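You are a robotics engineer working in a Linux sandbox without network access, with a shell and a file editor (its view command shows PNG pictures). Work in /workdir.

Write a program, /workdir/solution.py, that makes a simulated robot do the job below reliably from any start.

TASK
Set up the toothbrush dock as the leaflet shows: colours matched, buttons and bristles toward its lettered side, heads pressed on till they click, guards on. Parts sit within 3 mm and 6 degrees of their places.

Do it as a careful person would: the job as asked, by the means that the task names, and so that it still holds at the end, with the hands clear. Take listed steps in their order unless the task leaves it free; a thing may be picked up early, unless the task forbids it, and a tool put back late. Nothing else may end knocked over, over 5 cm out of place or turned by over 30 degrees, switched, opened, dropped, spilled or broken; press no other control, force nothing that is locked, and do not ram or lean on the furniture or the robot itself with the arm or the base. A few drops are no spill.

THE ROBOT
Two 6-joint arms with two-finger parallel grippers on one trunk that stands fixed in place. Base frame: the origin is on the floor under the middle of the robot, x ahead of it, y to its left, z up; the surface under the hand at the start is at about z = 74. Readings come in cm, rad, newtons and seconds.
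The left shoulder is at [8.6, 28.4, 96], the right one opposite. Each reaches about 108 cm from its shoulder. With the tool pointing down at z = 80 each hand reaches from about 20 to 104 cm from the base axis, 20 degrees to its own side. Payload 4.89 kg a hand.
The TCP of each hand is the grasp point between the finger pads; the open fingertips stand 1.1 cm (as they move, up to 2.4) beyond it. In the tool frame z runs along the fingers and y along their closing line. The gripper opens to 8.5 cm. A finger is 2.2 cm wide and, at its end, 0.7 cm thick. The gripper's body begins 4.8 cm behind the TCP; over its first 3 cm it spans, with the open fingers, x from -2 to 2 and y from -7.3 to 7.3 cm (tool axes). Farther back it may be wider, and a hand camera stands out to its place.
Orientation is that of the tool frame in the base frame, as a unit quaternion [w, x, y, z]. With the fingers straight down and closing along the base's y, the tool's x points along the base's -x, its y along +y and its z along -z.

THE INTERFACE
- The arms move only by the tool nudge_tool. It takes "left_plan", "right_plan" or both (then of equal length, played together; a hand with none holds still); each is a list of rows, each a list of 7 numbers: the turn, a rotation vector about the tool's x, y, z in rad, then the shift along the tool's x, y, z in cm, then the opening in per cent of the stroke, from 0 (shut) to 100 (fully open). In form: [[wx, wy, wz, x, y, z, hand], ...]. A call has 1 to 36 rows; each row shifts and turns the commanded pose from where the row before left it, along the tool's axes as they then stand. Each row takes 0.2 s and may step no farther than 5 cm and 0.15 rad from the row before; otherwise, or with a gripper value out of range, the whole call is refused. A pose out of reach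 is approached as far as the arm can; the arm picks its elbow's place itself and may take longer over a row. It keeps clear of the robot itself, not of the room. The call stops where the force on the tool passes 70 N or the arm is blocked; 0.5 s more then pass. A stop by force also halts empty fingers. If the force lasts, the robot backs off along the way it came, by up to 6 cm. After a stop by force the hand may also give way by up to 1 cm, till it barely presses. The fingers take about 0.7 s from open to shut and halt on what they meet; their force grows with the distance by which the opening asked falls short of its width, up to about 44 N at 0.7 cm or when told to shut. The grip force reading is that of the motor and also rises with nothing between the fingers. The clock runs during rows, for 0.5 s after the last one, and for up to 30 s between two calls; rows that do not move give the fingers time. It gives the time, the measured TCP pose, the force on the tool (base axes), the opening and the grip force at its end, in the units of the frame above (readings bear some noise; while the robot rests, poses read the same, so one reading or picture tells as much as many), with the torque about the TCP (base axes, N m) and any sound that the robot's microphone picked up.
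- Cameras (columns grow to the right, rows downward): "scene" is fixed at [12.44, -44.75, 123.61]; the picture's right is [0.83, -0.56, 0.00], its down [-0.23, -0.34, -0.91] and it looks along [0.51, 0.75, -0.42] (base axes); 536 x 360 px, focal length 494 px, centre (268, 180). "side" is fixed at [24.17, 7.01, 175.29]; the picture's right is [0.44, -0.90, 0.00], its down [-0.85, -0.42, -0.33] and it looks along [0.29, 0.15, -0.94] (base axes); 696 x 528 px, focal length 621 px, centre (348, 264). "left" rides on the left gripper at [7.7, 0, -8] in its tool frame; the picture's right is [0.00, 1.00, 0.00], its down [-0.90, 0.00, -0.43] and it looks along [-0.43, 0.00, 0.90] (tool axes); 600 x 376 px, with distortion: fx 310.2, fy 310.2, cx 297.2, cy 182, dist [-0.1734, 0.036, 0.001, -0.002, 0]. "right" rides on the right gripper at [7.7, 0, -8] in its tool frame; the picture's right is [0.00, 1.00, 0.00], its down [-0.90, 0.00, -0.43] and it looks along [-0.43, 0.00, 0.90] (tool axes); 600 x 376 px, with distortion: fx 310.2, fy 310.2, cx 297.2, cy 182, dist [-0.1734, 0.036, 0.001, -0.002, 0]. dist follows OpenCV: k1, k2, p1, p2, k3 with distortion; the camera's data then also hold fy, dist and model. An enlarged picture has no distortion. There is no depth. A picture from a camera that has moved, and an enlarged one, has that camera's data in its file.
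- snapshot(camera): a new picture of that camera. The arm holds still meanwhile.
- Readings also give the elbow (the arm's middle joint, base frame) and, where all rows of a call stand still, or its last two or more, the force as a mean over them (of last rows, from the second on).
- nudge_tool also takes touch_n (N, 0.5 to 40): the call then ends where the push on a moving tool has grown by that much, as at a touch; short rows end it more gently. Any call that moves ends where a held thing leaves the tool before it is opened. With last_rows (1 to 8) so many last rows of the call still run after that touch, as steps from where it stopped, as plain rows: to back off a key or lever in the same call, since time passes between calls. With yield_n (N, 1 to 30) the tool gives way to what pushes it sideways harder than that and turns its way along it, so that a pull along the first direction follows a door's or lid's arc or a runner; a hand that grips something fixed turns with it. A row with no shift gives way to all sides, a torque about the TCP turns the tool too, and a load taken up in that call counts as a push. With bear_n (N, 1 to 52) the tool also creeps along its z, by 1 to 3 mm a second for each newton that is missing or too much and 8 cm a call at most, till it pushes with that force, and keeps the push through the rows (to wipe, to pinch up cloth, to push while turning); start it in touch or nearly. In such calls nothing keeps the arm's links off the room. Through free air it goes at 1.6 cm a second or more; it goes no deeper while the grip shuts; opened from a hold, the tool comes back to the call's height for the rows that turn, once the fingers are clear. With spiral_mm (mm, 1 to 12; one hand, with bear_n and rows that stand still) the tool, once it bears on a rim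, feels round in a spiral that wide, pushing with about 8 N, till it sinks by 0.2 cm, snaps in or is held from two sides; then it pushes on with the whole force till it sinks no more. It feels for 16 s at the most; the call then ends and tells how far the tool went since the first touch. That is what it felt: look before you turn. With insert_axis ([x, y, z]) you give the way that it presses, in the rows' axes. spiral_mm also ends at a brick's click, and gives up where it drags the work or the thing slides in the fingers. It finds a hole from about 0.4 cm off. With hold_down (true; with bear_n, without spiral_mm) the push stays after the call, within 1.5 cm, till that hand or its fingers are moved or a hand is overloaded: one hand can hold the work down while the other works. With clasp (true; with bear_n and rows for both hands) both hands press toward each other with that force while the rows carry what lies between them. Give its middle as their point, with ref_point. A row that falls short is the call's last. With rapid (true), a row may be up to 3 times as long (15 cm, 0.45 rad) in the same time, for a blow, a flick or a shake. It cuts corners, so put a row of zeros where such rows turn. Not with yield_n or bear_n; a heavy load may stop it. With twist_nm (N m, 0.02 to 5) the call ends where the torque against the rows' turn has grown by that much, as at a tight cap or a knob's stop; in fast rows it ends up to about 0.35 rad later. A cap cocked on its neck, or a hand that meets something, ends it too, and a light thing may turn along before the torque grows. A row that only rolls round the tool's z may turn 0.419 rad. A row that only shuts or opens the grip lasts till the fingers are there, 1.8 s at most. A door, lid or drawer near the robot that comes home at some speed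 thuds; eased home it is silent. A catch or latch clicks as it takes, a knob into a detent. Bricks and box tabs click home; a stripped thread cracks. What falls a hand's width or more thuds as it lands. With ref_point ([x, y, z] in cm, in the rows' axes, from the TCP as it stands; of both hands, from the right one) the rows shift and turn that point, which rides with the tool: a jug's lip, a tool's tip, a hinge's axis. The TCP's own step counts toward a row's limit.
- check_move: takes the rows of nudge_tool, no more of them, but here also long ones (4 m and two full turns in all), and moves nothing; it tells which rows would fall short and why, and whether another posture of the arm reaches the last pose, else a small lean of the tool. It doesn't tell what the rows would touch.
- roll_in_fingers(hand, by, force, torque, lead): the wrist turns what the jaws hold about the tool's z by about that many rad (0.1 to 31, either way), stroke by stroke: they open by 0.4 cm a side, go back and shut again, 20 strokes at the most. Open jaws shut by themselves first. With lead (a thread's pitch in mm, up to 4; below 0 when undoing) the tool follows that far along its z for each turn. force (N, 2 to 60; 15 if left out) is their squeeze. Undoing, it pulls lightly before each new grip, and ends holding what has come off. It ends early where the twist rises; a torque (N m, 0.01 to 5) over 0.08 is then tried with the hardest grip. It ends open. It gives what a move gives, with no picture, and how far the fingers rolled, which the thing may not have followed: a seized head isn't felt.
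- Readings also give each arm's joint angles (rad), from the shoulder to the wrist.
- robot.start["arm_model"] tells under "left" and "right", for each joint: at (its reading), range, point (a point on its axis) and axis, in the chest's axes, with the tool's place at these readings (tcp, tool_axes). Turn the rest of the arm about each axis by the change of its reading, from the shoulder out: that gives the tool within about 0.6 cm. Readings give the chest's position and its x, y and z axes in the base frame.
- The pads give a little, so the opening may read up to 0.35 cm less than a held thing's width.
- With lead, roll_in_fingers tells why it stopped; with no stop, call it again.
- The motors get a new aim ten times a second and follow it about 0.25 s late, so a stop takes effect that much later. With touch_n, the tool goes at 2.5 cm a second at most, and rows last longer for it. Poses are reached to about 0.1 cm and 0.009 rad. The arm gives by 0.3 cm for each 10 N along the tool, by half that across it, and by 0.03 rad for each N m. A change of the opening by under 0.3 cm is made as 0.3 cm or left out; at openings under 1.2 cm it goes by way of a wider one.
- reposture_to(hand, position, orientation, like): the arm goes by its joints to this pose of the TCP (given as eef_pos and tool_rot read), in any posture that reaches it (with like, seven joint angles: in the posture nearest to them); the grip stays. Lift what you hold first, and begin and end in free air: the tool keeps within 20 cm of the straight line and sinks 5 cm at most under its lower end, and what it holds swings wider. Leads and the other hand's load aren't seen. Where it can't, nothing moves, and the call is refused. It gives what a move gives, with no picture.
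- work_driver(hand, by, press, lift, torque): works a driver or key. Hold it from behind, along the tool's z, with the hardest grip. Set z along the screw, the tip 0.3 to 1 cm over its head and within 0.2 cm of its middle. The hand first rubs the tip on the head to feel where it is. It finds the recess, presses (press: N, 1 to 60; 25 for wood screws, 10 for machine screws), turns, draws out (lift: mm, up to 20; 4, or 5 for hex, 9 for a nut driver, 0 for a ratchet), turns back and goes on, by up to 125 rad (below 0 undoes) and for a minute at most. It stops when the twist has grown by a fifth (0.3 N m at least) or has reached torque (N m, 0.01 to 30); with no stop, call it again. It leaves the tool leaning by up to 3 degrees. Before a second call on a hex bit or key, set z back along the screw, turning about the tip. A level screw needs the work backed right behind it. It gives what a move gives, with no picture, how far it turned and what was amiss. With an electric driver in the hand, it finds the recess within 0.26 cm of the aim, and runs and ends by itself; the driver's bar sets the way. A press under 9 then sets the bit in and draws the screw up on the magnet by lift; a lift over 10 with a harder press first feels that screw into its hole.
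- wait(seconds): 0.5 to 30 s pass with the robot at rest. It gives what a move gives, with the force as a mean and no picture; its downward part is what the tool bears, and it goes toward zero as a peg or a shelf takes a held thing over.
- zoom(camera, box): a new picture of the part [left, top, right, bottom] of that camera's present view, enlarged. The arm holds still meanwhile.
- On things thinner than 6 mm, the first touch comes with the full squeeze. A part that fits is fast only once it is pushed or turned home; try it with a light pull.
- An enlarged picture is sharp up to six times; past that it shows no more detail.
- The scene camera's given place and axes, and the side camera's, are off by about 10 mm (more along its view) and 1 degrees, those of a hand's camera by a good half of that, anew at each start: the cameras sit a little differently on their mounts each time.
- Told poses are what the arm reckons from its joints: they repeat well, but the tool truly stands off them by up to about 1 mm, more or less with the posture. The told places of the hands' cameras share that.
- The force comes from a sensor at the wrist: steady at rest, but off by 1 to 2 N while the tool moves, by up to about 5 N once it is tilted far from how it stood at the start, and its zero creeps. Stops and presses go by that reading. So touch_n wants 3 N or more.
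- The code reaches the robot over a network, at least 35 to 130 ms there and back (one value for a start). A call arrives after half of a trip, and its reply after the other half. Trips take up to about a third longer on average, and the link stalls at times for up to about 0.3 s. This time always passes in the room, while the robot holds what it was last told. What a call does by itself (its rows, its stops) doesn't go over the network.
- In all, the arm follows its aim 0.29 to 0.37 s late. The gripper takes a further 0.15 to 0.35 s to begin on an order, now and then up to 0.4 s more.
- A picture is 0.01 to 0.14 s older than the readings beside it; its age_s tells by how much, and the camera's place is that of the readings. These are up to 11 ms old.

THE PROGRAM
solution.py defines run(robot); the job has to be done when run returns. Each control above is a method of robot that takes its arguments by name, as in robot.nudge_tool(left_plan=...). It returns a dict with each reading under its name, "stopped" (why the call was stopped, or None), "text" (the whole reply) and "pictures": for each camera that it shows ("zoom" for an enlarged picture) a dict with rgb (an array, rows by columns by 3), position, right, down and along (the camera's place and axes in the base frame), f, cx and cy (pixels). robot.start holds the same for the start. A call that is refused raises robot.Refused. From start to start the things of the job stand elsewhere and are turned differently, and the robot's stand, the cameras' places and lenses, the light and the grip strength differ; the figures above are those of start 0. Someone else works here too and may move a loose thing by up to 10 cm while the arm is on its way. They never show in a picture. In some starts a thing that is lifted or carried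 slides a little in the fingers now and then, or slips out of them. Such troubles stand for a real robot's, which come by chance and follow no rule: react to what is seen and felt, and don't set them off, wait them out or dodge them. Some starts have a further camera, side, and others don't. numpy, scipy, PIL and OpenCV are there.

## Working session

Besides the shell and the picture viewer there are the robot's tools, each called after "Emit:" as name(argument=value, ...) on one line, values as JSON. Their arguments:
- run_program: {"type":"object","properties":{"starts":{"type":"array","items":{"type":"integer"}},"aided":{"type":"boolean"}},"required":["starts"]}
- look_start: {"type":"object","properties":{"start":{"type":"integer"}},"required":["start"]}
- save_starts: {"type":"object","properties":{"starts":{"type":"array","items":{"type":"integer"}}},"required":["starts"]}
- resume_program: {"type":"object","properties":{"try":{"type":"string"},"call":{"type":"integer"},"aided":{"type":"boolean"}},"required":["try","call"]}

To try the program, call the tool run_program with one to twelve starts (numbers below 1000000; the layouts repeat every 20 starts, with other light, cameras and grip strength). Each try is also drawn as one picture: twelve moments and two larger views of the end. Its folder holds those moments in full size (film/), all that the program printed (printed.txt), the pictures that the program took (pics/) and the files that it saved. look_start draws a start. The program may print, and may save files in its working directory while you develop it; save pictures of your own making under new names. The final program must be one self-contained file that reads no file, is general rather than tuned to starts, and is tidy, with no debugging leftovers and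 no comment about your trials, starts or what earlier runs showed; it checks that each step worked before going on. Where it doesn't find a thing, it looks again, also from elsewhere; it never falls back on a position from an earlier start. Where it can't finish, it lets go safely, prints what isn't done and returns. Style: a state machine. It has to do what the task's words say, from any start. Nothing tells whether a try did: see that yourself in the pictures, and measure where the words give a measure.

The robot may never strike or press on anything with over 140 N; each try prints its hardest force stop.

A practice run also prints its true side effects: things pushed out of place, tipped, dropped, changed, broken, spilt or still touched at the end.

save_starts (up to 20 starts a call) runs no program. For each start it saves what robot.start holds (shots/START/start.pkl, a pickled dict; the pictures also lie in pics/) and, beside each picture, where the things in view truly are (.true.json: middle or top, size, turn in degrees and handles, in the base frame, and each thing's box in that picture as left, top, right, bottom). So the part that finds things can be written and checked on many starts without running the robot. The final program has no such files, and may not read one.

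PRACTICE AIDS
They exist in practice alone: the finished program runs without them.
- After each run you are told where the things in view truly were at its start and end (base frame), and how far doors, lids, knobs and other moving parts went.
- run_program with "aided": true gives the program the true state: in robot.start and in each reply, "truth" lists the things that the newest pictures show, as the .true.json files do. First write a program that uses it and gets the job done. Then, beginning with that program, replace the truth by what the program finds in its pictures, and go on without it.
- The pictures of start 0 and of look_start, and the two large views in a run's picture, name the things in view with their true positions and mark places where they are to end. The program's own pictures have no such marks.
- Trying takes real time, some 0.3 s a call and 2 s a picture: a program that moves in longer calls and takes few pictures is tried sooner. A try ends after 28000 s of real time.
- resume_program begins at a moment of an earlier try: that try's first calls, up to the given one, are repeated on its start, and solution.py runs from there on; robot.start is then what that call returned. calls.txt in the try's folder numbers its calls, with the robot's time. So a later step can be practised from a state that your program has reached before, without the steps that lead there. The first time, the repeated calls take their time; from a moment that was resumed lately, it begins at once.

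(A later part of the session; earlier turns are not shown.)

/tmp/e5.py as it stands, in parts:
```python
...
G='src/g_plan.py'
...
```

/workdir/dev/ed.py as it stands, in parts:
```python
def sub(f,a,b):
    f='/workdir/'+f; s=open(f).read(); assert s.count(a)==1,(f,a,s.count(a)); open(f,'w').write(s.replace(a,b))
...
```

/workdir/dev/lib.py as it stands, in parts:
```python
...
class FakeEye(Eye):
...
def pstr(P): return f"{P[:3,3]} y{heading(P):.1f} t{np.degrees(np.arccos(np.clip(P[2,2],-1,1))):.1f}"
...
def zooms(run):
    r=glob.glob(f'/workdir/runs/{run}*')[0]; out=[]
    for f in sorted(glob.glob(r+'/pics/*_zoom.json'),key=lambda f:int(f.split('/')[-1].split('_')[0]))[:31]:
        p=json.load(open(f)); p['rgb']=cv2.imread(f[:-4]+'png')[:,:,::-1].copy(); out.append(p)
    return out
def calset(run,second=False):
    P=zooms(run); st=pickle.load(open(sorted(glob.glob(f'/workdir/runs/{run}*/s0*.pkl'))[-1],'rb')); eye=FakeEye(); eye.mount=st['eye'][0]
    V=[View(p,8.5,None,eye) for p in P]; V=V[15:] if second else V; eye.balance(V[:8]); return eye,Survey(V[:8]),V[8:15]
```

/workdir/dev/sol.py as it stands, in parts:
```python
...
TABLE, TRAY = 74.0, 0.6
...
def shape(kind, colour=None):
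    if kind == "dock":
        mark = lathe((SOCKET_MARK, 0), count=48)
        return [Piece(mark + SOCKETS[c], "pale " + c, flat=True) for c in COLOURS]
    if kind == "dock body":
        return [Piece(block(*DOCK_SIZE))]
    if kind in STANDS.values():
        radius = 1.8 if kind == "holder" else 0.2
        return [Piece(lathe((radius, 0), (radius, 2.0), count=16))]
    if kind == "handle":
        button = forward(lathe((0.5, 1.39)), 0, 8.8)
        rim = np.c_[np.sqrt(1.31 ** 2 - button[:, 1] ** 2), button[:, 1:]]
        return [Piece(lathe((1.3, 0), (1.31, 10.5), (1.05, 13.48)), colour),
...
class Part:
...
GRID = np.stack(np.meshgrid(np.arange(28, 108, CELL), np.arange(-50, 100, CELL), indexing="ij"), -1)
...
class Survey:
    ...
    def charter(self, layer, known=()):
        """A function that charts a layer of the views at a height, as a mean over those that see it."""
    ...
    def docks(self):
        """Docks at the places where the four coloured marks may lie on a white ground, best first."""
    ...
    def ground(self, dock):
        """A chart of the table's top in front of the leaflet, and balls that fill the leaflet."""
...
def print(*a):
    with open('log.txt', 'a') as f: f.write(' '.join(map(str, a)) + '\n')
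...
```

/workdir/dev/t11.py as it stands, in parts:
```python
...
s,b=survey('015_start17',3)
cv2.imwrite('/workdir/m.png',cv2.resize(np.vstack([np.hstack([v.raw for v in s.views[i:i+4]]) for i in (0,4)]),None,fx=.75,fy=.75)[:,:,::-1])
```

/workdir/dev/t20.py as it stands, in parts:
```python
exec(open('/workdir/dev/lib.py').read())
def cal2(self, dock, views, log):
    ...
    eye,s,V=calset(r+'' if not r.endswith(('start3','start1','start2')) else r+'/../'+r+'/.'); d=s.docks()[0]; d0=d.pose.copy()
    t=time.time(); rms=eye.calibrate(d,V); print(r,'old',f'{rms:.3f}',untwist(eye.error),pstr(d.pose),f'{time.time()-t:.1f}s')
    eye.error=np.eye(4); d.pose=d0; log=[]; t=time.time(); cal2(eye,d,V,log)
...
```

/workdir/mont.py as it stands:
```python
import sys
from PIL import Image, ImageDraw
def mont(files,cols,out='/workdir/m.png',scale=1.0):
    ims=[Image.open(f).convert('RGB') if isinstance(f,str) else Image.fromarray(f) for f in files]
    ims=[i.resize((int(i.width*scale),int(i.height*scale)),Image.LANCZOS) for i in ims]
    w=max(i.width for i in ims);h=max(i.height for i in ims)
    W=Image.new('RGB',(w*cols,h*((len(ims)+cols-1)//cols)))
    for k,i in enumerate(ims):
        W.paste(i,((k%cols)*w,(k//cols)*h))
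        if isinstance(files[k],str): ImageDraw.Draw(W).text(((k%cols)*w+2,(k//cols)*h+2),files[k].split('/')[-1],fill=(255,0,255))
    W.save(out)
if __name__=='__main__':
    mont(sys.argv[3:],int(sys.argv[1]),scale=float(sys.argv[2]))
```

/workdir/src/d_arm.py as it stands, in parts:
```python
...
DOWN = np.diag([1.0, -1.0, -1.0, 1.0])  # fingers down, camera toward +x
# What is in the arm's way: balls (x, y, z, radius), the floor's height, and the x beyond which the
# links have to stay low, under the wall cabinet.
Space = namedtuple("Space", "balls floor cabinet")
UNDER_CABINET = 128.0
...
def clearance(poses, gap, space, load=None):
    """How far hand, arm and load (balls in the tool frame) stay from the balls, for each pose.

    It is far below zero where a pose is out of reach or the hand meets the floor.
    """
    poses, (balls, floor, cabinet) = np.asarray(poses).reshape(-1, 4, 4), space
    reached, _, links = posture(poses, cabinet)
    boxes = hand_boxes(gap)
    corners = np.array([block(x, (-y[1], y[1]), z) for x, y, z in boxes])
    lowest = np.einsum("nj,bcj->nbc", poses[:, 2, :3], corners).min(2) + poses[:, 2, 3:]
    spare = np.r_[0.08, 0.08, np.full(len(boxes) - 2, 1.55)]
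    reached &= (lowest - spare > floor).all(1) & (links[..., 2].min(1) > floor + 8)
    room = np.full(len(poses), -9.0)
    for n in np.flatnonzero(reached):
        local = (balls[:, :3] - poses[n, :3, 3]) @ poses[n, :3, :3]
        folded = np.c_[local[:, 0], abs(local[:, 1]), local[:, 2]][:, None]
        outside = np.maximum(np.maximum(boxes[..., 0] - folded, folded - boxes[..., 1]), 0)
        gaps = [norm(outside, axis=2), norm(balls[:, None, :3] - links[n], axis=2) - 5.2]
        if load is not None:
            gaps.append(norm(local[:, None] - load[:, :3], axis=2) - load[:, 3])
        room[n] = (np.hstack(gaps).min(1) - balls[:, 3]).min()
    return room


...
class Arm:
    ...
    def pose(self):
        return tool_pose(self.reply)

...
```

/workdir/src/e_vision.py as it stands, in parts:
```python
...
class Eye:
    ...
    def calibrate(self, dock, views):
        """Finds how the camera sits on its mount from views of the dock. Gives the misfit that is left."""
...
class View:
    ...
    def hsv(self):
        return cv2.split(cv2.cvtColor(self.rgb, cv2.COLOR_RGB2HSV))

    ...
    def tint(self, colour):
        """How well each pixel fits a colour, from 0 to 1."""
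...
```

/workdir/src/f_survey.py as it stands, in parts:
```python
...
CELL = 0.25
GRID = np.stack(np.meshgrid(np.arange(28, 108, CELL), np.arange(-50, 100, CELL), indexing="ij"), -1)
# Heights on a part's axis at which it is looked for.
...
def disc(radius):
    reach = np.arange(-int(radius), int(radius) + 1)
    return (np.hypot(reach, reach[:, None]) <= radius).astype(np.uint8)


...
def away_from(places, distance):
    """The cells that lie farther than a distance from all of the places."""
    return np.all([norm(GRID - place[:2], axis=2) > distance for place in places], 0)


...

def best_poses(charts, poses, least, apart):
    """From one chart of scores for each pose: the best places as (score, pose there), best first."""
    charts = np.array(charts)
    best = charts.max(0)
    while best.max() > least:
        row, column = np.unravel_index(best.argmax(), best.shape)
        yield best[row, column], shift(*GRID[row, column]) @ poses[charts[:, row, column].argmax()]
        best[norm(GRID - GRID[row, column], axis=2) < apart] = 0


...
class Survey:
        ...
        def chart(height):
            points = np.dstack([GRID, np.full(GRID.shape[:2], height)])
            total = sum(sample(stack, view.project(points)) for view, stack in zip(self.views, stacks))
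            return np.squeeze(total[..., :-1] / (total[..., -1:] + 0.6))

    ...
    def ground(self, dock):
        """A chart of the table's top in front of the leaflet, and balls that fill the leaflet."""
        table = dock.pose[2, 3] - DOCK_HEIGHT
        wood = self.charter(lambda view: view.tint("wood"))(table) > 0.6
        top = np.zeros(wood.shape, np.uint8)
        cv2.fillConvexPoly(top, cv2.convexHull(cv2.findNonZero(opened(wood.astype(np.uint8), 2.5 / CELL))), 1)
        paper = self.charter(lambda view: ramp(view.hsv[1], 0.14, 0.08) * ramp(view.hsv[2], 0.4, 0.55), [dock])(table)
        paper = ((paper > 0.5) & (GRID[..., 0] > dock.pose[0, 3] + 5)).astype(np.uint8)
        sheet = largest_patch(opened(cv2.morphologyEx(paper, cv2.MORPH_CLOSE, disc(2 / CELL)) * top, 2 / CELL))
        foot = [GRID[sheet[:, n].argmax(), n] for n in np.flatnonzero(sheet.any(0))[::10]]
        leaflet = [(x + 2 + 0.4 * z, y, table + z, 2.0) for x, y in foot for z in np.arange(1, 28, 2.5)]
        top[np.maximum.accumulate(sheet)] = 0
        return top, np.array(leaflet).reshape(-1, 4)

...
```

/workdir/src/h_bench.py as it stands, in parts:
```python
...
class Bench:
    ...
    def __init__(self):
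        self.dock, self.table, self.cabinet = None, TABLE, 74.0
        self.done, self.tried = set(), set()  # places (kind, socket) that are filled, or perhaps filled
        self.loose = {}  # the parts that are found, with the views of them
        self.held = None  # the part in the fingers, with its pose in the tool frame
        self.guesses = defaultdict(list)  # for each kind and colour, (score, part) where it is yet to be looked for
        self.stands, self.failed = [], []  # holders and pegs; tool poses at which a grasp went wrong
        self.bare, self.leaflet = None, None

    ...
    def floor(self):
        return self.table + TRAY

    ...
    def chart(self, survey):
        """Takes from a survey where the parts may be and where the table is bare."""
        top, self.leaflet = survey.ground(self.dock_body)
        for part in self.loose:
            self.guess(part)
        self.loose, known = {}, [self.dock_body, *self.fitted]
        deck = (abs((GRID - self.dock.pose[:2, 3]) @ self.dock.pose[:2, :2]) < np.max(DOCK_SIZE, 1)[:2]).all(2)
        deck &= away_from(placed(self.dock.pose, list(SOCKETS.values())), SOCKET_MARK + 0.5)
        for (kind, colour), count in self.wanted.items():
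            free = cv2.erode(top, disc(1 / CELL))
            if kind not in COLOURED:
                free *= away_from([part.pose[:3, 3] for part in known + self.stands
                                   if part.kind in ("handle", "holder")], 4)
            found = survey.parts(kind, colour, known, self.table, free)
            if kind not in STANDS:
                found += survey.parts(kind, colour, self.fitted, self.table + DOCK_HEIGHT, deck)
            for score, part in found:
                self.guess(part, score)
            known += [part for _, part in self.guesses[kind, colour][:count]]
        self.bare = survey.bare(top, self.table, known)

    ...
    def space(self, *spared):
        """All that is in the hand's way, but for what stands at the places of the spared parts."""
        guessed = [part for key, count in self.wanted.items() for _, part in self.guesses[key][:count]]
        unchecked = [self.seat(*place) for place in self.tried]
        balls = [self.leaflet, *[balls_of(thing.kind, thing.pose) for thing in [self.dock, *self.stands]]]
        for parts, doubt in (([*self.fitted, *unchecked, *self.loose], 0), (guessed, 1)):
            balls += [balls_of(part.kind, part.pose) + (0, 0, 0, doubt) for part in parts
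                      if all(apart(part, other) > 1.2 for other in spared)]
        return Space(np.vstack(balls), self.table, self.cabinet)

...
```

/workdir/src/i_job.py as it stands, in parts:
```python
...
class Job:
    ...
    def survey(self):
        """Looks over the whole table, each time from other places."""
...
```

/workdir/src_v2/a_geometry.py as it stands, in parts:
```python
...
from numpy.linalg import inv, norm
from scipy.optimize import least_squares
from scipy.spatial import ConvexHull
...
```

```bash
cd /workdir; cat > dev/t21.py <<'E'
exec(open('/workdir/dev/lib.py').read())
ims=[]
for r in sorted(glob.glob('/workdir/runs/02[0-2]*')):
    r=r.split('/')[-1]
    eye,s,V=calset(r+'/../'+r+'/.'); d=s.docks()[0]; rms=eye.calibrate(d,V)
    top,leaf=s.ground(Part('dock body',None,d.pose)); G=GRID[top>0]
    print(r,f'{rms:.3f}',pstr(d.pose),G.min(0),G.max(0))
    im=(np.clip(s.charter(lambda v:v.rgb)(74.)*255,0,255)).astype('u1'); cs,_=cv2.findContours(top,0,1); cv2.drawContours(im,cs,-1,(255,0,0),1); im=im[::-1,::-1].copy(); cv2.putText(im,r,(5,20),0,.7,(255,0,255),2); ims.append(im)
ims=ims[:18]
cv2.imwrite('/workdir/m.png',np.vstack([np.hstack(ims[i:i+3]) for i in range(0,len(ims),3)])[:,:,::-1])
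E
python3 dev/t21.py
```

```text
Traceback (most recent call last):
  File "/workdir/dev/t21.py", line 5, in <module>
    eye,s,V=calset(r+'/../'+r+'/.'); d=s.docks()[0]; rms=eye.calibrate(d,V)
            ~~~~~~^^^^^^^^^^^^^^^^^
  File "<string>", line 46, in calset
  File "<string>", line 41, in zooms
IndexError: list index out of range
```

```bash
cd /workdir; python3 - <<'E'
s=open('/workdir/dev/lib.py').read()
s=s.replace("r=glob.glob(f'/workdir/runs/{run}*')[0]; out=[]","r=sorted(glob.glob(f'/workdir/runs/{run}*'))[0]; out=[]").replace("glob.glob(f'/workdir/runs/{run}*/s0*.pkl'))[-1],'rb')); eye=FakeEye()","glob.glob(sorted(glob.glob(f'/workdir/runs/{run}*'))[0]+'/s0*.pkl'))[-1],'rb')); eye=FakeEye()")
open('/workdir/dev/lib.py','w').write(s)
E
sed -i "s#calset(r+'/../'+r+'/.')#calset(r)#" dev/t21.py; python3 dev/t21.py
```

```text
020_start10 0.025 [63.054 14.827 77.499] y79.4 t0.0 [ 42.5  -41.25] [107.75  86.25]
020_start11 0.011 [62.84  15.157 77.611] y50.0 t0.0 [ 46.75 -47.25] [107.75  82.  ]
020_start12 0.014 [60.715 13.907 77.518] y-93.9 t0.0 [ 42.   -41.75] [107.75  85.75]
020_start7 0.006 [71.363 14.694 77.527] y84.5 t0.0 [ 52. -42.] [107.75  86.  ]
020_start8 0.011 [57.436 14.374 77.643] y155.7 t0.0 [ 41.5 -48. ] [107.75  81.  ]
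020_start9 0.023 [67.38  19.135 77.59 ] y60.8 t0.0 [ 47.5 -41.5] [107.75  86.25]
021_start14 0.012 [55.597 18.721 77.591] y103.6 t0.0 [ 31.5 -50. ] [107.75  99.75]
021_start15 0.017 [64.951  9.895 77.626] y92.1 t0.0 [ 41.75 -47.  ] [107.75  80.75]
021_start3 0.015 [62.223 19.31  77.533] y-57.3 t0.0 [ 37.25 -50.  ] [107.75  99.75]
021_start6 0.017 [54.597 18.695 77.531] y114.5 t0.0 [ 32.75 -46.5 ] [107.75  81.  ]
022_start20 0.022 [53.074 22.306 77.615] y-93.2 t0.0 [ 37.75 -37.5 ] [107.75  90.25]
022_start21 0.016 [54.162 23.993 77.568] y90.4 t0.0 [ 31. -50.] [107.75  99.75]
022_start22 0.016 [68.039 19.525 77.586] y48.2 t0.0 [ 47.75 -41.75] [107.75  86.  ]
022_start32 0.023 [60.714 13.902 77.593] y-94.2 t0.0 [ 41.75 -41.75] [107.75  85.75]
022_start36 0.015 [65.517 18.913 77.575] y37.2 t0.0 [ 41. -42.] [107.75  86.5 ]
022_start37 0.014 [57.543 20.112 77.57 ] y-66.7 t0.0 [ 41.75 -42.  ] [107.75  86.  ]
022_start38 0.012 [52.684  9.941 77.582] y-58.6 t0.0 [ 32.5 -50. ] [107.75  75.75]
022_start39 0.018 [66.315 20.31  77.547] y-82.9 t0.0 [ 41.5 -37.5] [107.75  98.75]
```

View /workdir/m.png

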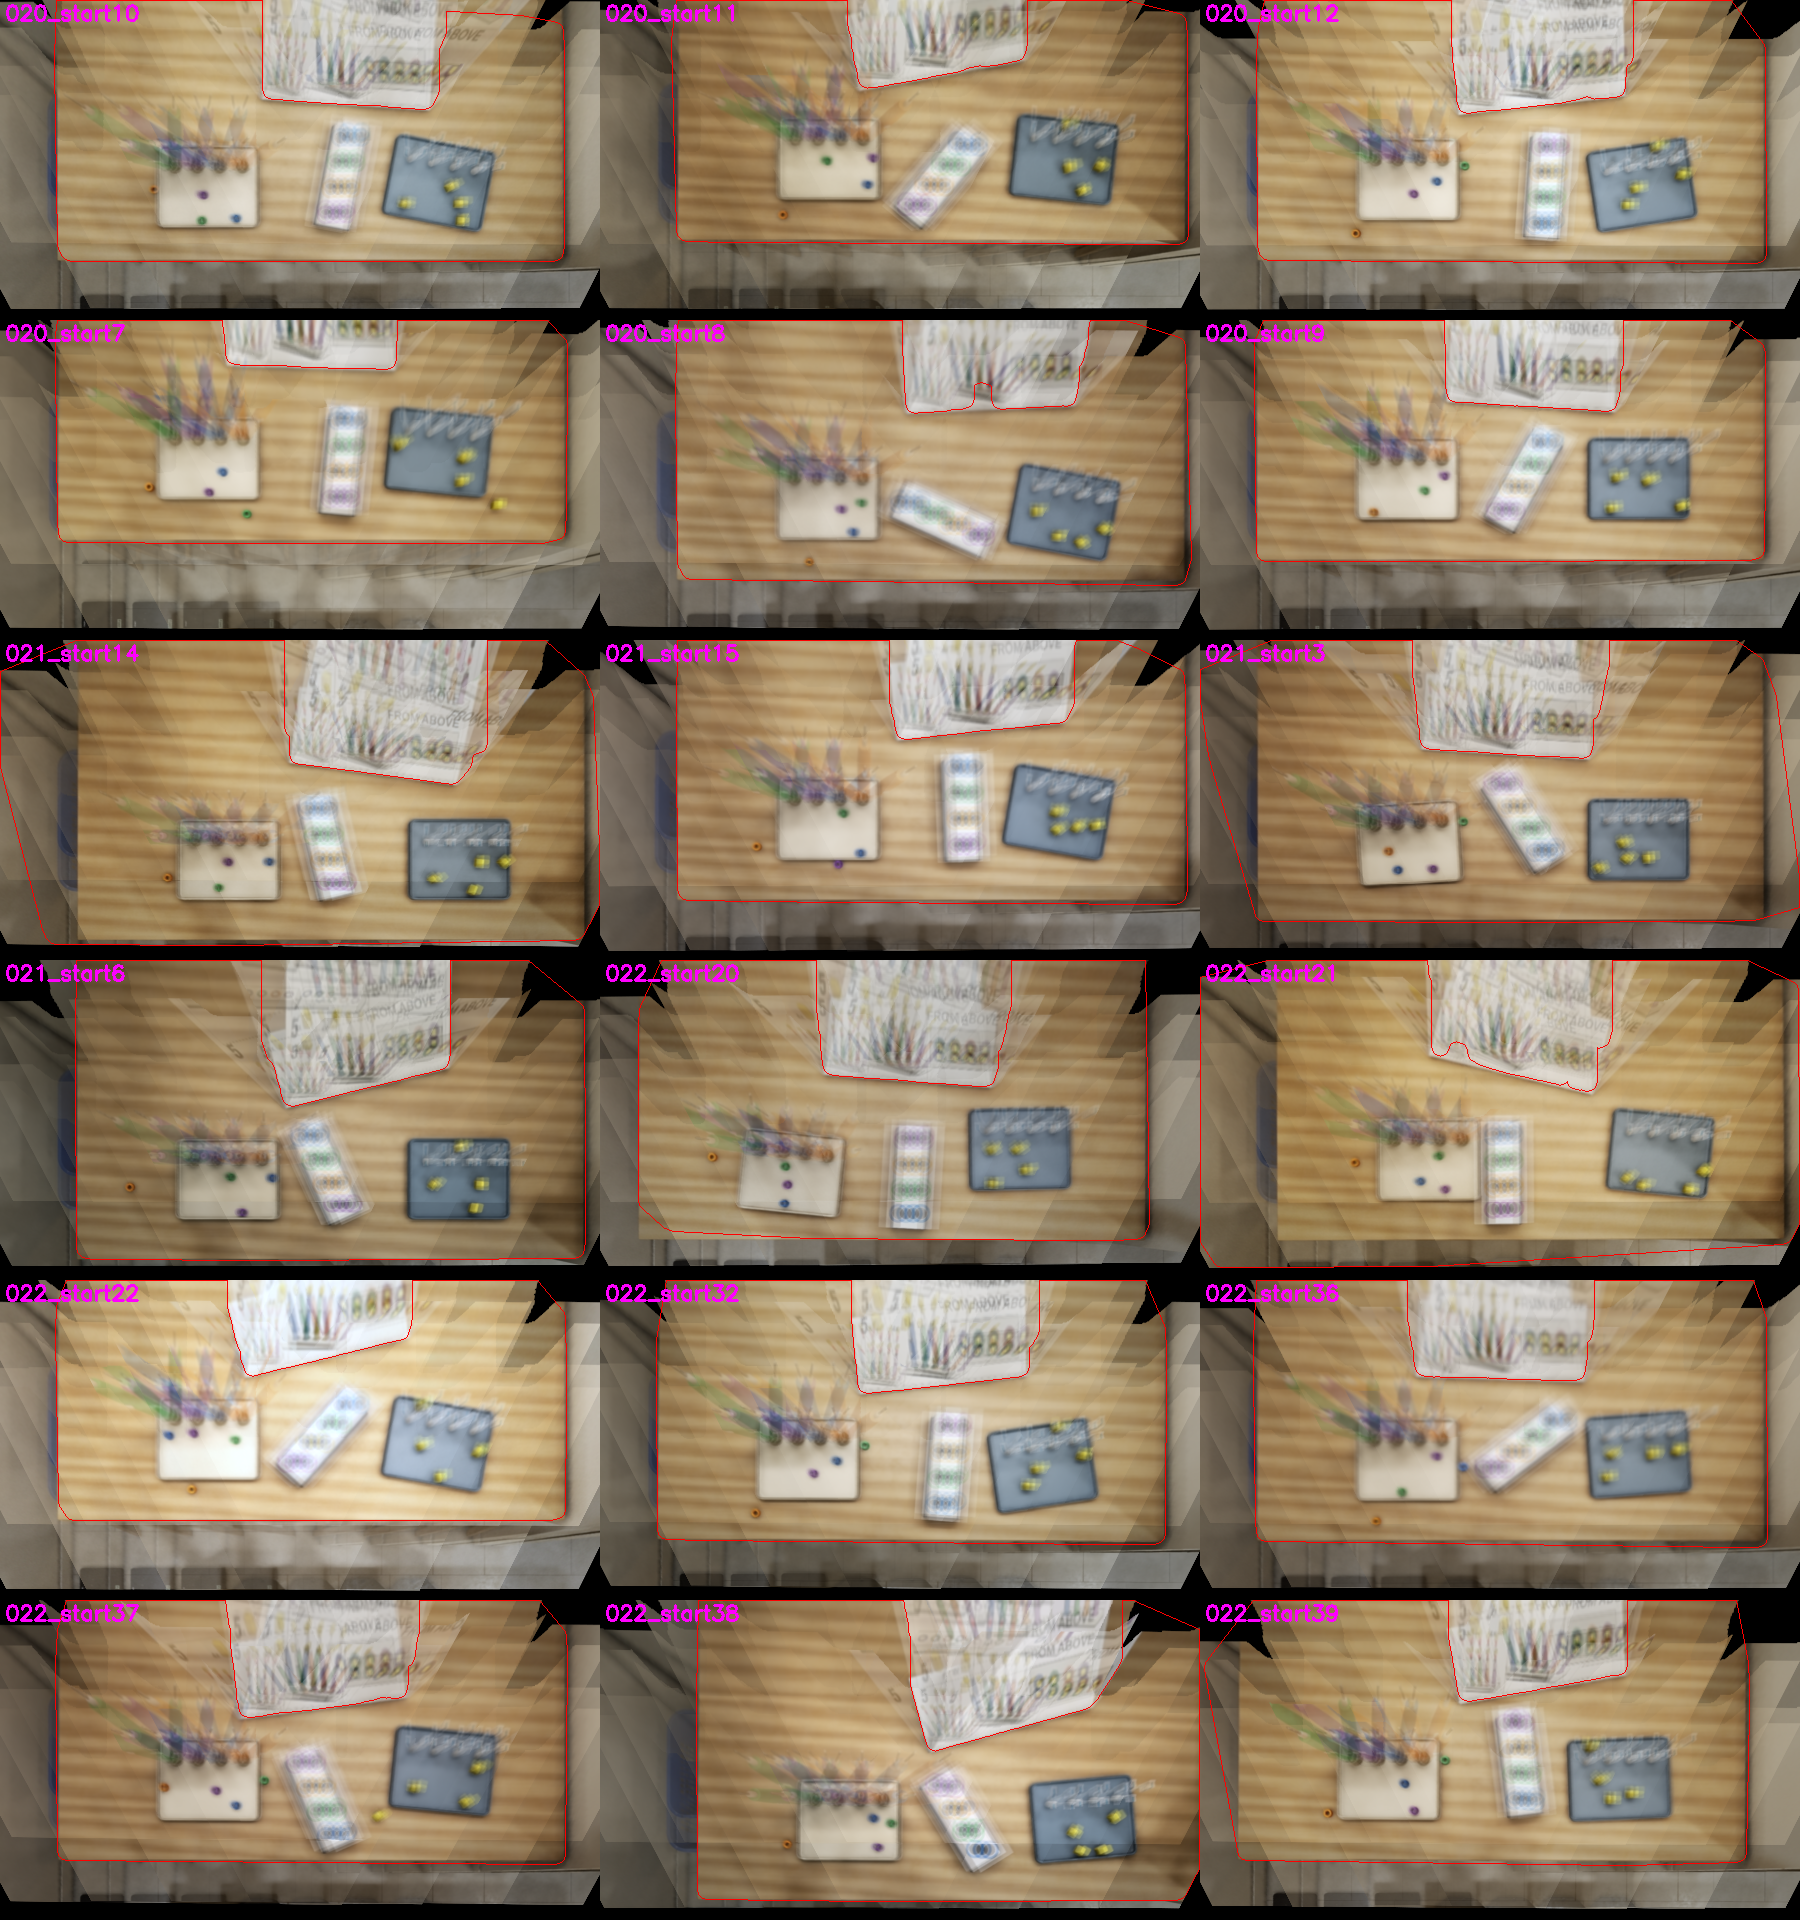

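```bash
cd /workdir; cat > /tmp/e2.py <<'E'
exec(open('/workdir/dev/ed.py').read())
sub('src/f_survey.py','''        wood = self.charter(lambda view: view.tint("wood"))(table) > 0.6
''','''        brown = self.charter(lambda view: view.tint("wood") * view.hsv[1])(table)
        wood = brown > 0.72 * np.percentile(brown[~away_from([dock.pose[:3, 3]], 35)], 75)
''')
sub('src/d_arm.py','''# What is in the arm's way: balls (x, y, z, radius), the floor's height, and the x beyond which the
# links have to stay low, under the wall cabinet.
Space = namedtuple("Space", "balls floor cabinet")''','''# What is in the arm's way: balls (x, y, z, radius), the floor's height, the y of the wall on the right,
# and the x beyond which the links have to stay low, under the wall cabinet.
Space = namedtuple("Space", "balls floor wall cabinet")''')
sub('src/d_arm.py','''    It is far below zero where a pose is out of reach or the hand meets the floor.
    """
    poses, (balls, floor, cabinet) =''','''    It is far below zero where a pose is out of reach or the hand meets the floor or the wall.
    """
    poses, (balls, floor, wall, cabinet) =''')
sub('src/d_arm.py','''    lowest = np.einsum("nj,bcj->nbc", poses[:, 2, :3], corners).min(2) + poses[:, 2, 3:]
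''','''    rightmost, lowest = (np.einsum("nj,bcj->nbc", poses[:, axis, :3], corners).min(2) + poses[:, axis, 3:]
                         for axis in (1, 2))
''')
sub('src/d_arm.py','''    reached &= (lowest - spare > floor).all(1) & (links''','''    reached &= ((lowest - spare > floor) & (rightmost > wall + 1)).all(1) & (links''')
sub('src/h_bench.py','self.dock, self.table, self.cabinet = None, TABLE, 74.0','self.dock, self.table, self.wall, self.cabinet = None, TABLE, None, 74.0')
sub('src/h_bench.py','''        top, self.leaflet = survey.ground(self.dock_body)
''','''        top, self.leaflet = survey.ground(self.dock_body)
        self.wall = GRID[top > 0, 1].min()
''')
sub('src/h_bench.py','free = cv2.erode(top, disc(1 / CELL))','free = cv2.erode(top, disc(2 / CELL))')
sub('src/h_bench.py','self.table, self.cabinet)','self.table, self.wall, self.cabinet)')
E
python3 /tmp/e2.py; grep -n "Space(" src/* dev/t5.py; python3 dev/t21.py
```

```text
src/h_bench.py:131:        return Space(np.vstack(balls), self.table, self.wall, self.cabinet)
020_start10 0.025 [63.054 14.827 77.499] y79.4 t0.0 [ 31.   -41.25] [107.75  86.25]
020_start11 0.011 [62.84  15.157 77.611] y50.0 t0.0 [ 46.75 -46.75] [107.75  80.75]
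020_start12 0.014 [60.715 13.907 77.518] y-93.9 t0.0 [ 42.   -41.75] [107.75  85.75]
020_start7 0.006 [71.363 14.694 77.527] y84.5 t0.0 [ 51.25 -41.75] [107.75  85.75]
020_start8 0.011 [57.436 14.374 77.643] y155.7 t0.0 [ 42.  -47.5] [107.75  81.  ]
020_start9 0.023 [67.38  19.135 77.59 ] y60.8 t0.0 [ 46.25 -41.5 ] [107.75  86.25]
021_start14 0.012 [55.597 18.721 77.591] y103.6 t0.0 [ 31.5  -47.25] [107.75  90.25]
021_start15 0.017 [64.951  9.895 77.626] y92.1 t0.0 [ 41.75 -47.  ] [107.75  80.75]
021_start3 0.015 [62.223 19.31  77.533] y-57.3 t0.0 [ 37.25 -41.5 ] [107.75  86.75]
021_start6 0.017 [54.597 18.695 77.531] y114.5 t0.0 [ 32.   -46.25] [107.75  81.  ]
022_start20 0.022 [53.074 22.306 77.615] y-93.2 t0.0 [ 37.75 -38.  ] [107.75  90.5 ]
022_start21 0.016 [54.162 23.993 77.568] y90.4 t0.0 [ 31.25 -50.  ] [107.75  99.75]
022_start22 0.016 [68.039 19.525 77.586] y48.2 t0.0 [ 30.5  -41.75] [107.75  86.25]
022_start32 0.023 [60.714 13.902 77.593] y-94.2 t0.0 [ 31.   -41.75] [107.75  86.  ]
022_start36 0.015 [65.517 18.913 77.575] y37.2 t0.0 [ 41.75 -41.75] [107.75  86.25]
022_start37 0.014 [57.543 20.112 77.57 ] y-66.7 t0.0 [ 42.25 -41.75] [107.75  85.75]
022_start38 0.012 [52.684  9.941 77.582] y-58.6 t0.0 [ 31.75 -50.  ] [107.75  75.5 ]
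022_start39 0.018 [66.315 20.31  77.547] y-82.9 t0.0 [ 41.75 -37.25] [107.75  90.75]
```

View /workdir/m.png

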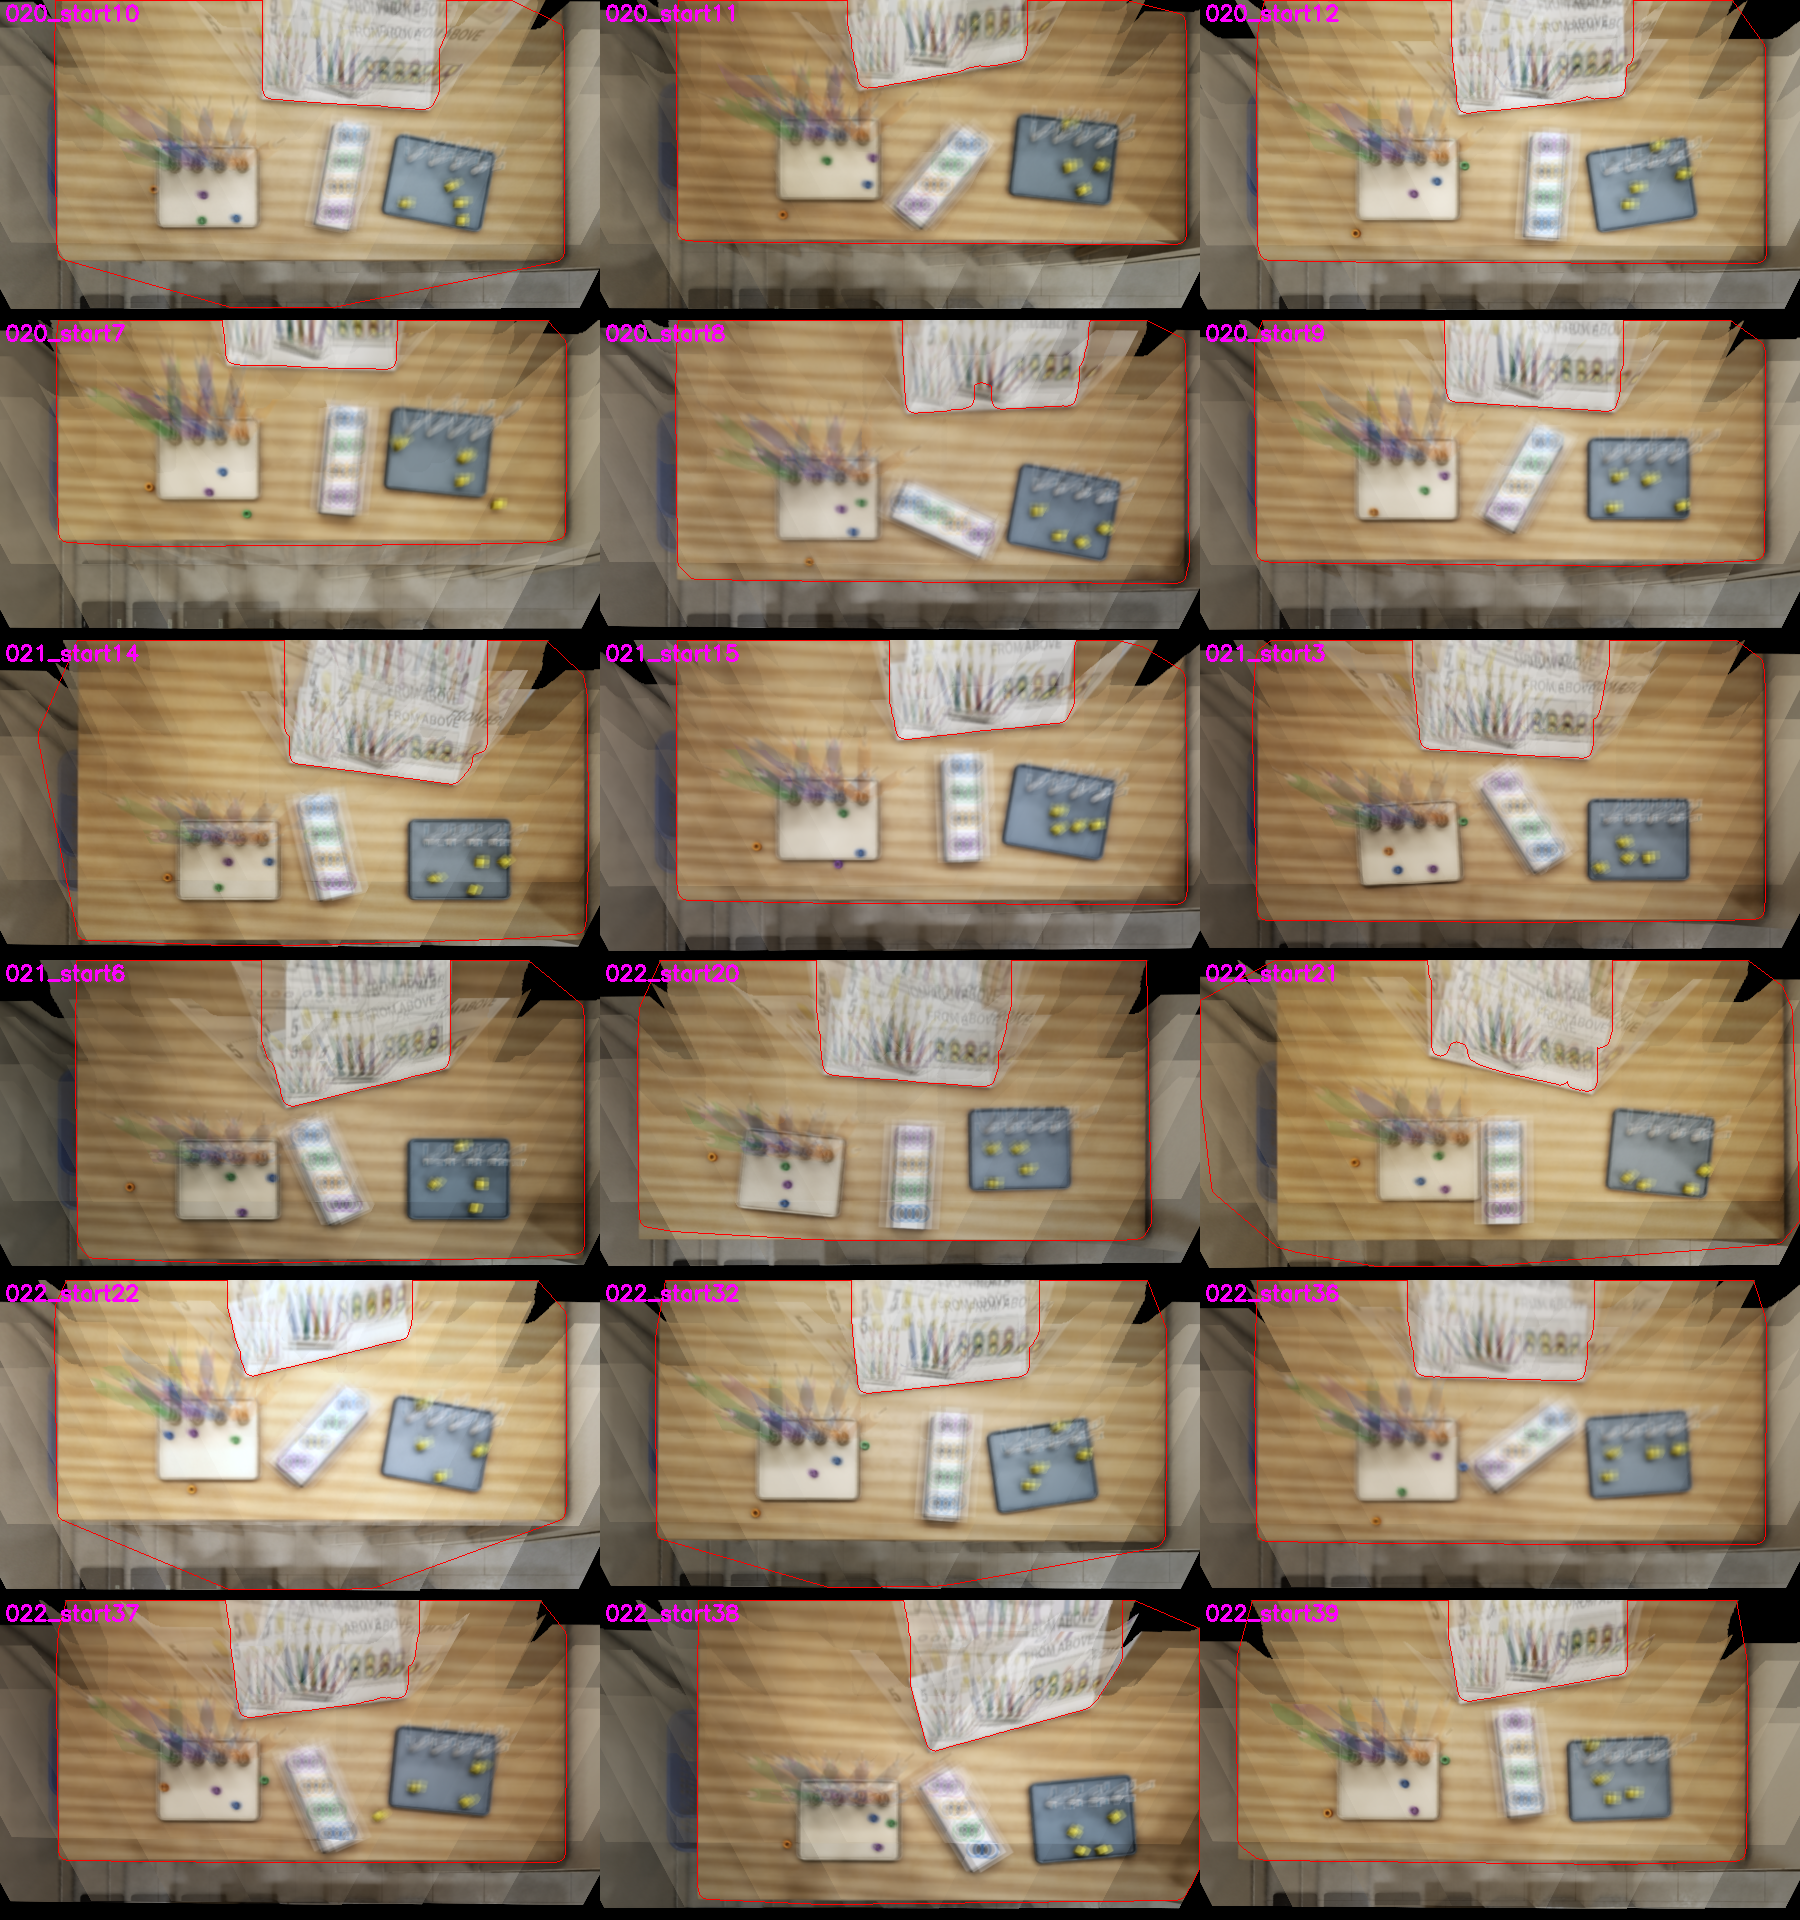

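```bash
cd /workdir; cat > /tmp/e3.py <<'E'
exec(open('/workdir/dev/ed.py').read())
sub('src/f_survey.py','''        brown = self.charter(lambda view: view.tint("wood") * view.hsv[1])(table)
        wood = brown > 0.72 * np.percentile(brown[~away_from([dock.pose[:3, 3]], 35)], 75)
''','''        wood = self.charter(lambda view: view.tint("wood"))(table) > 0.6
        vivid = self.charter(lambda view: np.ptp(view.rgb, axis=2))(table)
        x, y = (GRID - dock.pose[:2, 3]).transpose(2, 0, 1)
        for outward, across in ((-x - 6, y), (y - 45, x), (-y - 45, x)):
            wood &= outward < steepest_fall(vivid, outward, abs(across) < 30)
''')
sub('src/f_survey.py','''def best_poses(''','''def steepest_fall(chart, distances, cells):
    """The distance above zero at which the chart, as a median over the cells, falls most steeply."""
    steps = np.round(distances[cells] / CELL)
    profile = ndimage.median(chart[cells], steps - steps.min(), np.arange(steps.max()) - steps.min())
    return (np.argmax(profile[:-4] - profile[4:]) + 2) * CELL


def best_poses(''')
sub('src/f_survey.py','np.arange(-50, 100, CELL)','np.arange(-57, 98, CELL)')
sub('src/a_geometry.py','from scipy.optimize','from scipy import ndimage\nfrom scipy.optimize')
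E
python3 /tmp/e3.py; python3 dev/t21.py
```

```text
020_start10 0.025 [63.054 14.827 77.499] y79.4 t0.0 [ 42.75 -40.75] [107.75  85.25]
020_start11 0.011 [62.84  15.157 77.611] y50.0 t0.0 [ 48.   -46.25] [107.75  80.  ]
020_start12 0.014 [60.715 13.907 77.518] y-93.9 t0.0 [ 42.5 -41. ] [107.75  85.  ]
020_start7 0.006 [71.363 14.694 77.527] y84.5 t0.0 [ 52.75 -41.25] [107.75  85.  ]
020_start8 0.011 [57.436 14.374 77.643] y155.7 t0.0 [ 42.75 -45.75] [107.75  80.5 ]
020_start9 0.023 [67.38  19.135 77.59 ] y60.8 t0.0 [ 47.75 -41.  ] [107.75  85.25]
021_start14 0.012 [55.597 18.721 77.591] y103.6 t0.0 [ 33.   -46.25] [107.75  80.  ]
021_start15 0.017 [64.951  9.895 77.626] y92.1 t0.0 [ 42.75 -46.25] [107.75  80.  ]
021_start3 0.015 [62.223 19.31  77.533] y-57.3 t0.0 [ 37.75 -40.75] [107.75  85.25]
021_start6 0.017 [54.597 18.695 77.531] y114.5 t0.0 [ 33.25 -46.  ] [107.75  80.25]
022_start20 0.022 [53.074 22.306 77.615] y-93.2 t0.0 [ 38.   -36.25] [107.75  90.25]
022_start21 0.016 [54.162 23.993 77.568] y90.4 t0.0 [ 37.75 -46.  ] [107.75  80.25]
022_start22 0.016 [68.039 19.525 77.586] y48.2 t0.0 [ 48. -41.] [107.75  85.25]
022_start32 0.023 [60.714 13.902 77.593] y-94.2 t0.0 [ 42.75 -41.25] [107.75  84.75]
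022_start36 0.015 [65.517 18.913 77.575] y37.2 t0.0 [ 42.75 -41.  ] [107.75  85.25]
022_start37 0.014 [57.543 20.112 77.57 ] y-66.7 t0.0 [ 43. -41.] [107.75  85.  ]
022_start38 0.012 [52.684  9.941 77.582] y-58.6 t0.0 [ 32.75 -51.25] [107.75  75.  ]
022_start39 0.018 [66.315 20.31  77.547] y-82.9 t0.0 [ 43.   -36.25] [107.75  90.25]
```

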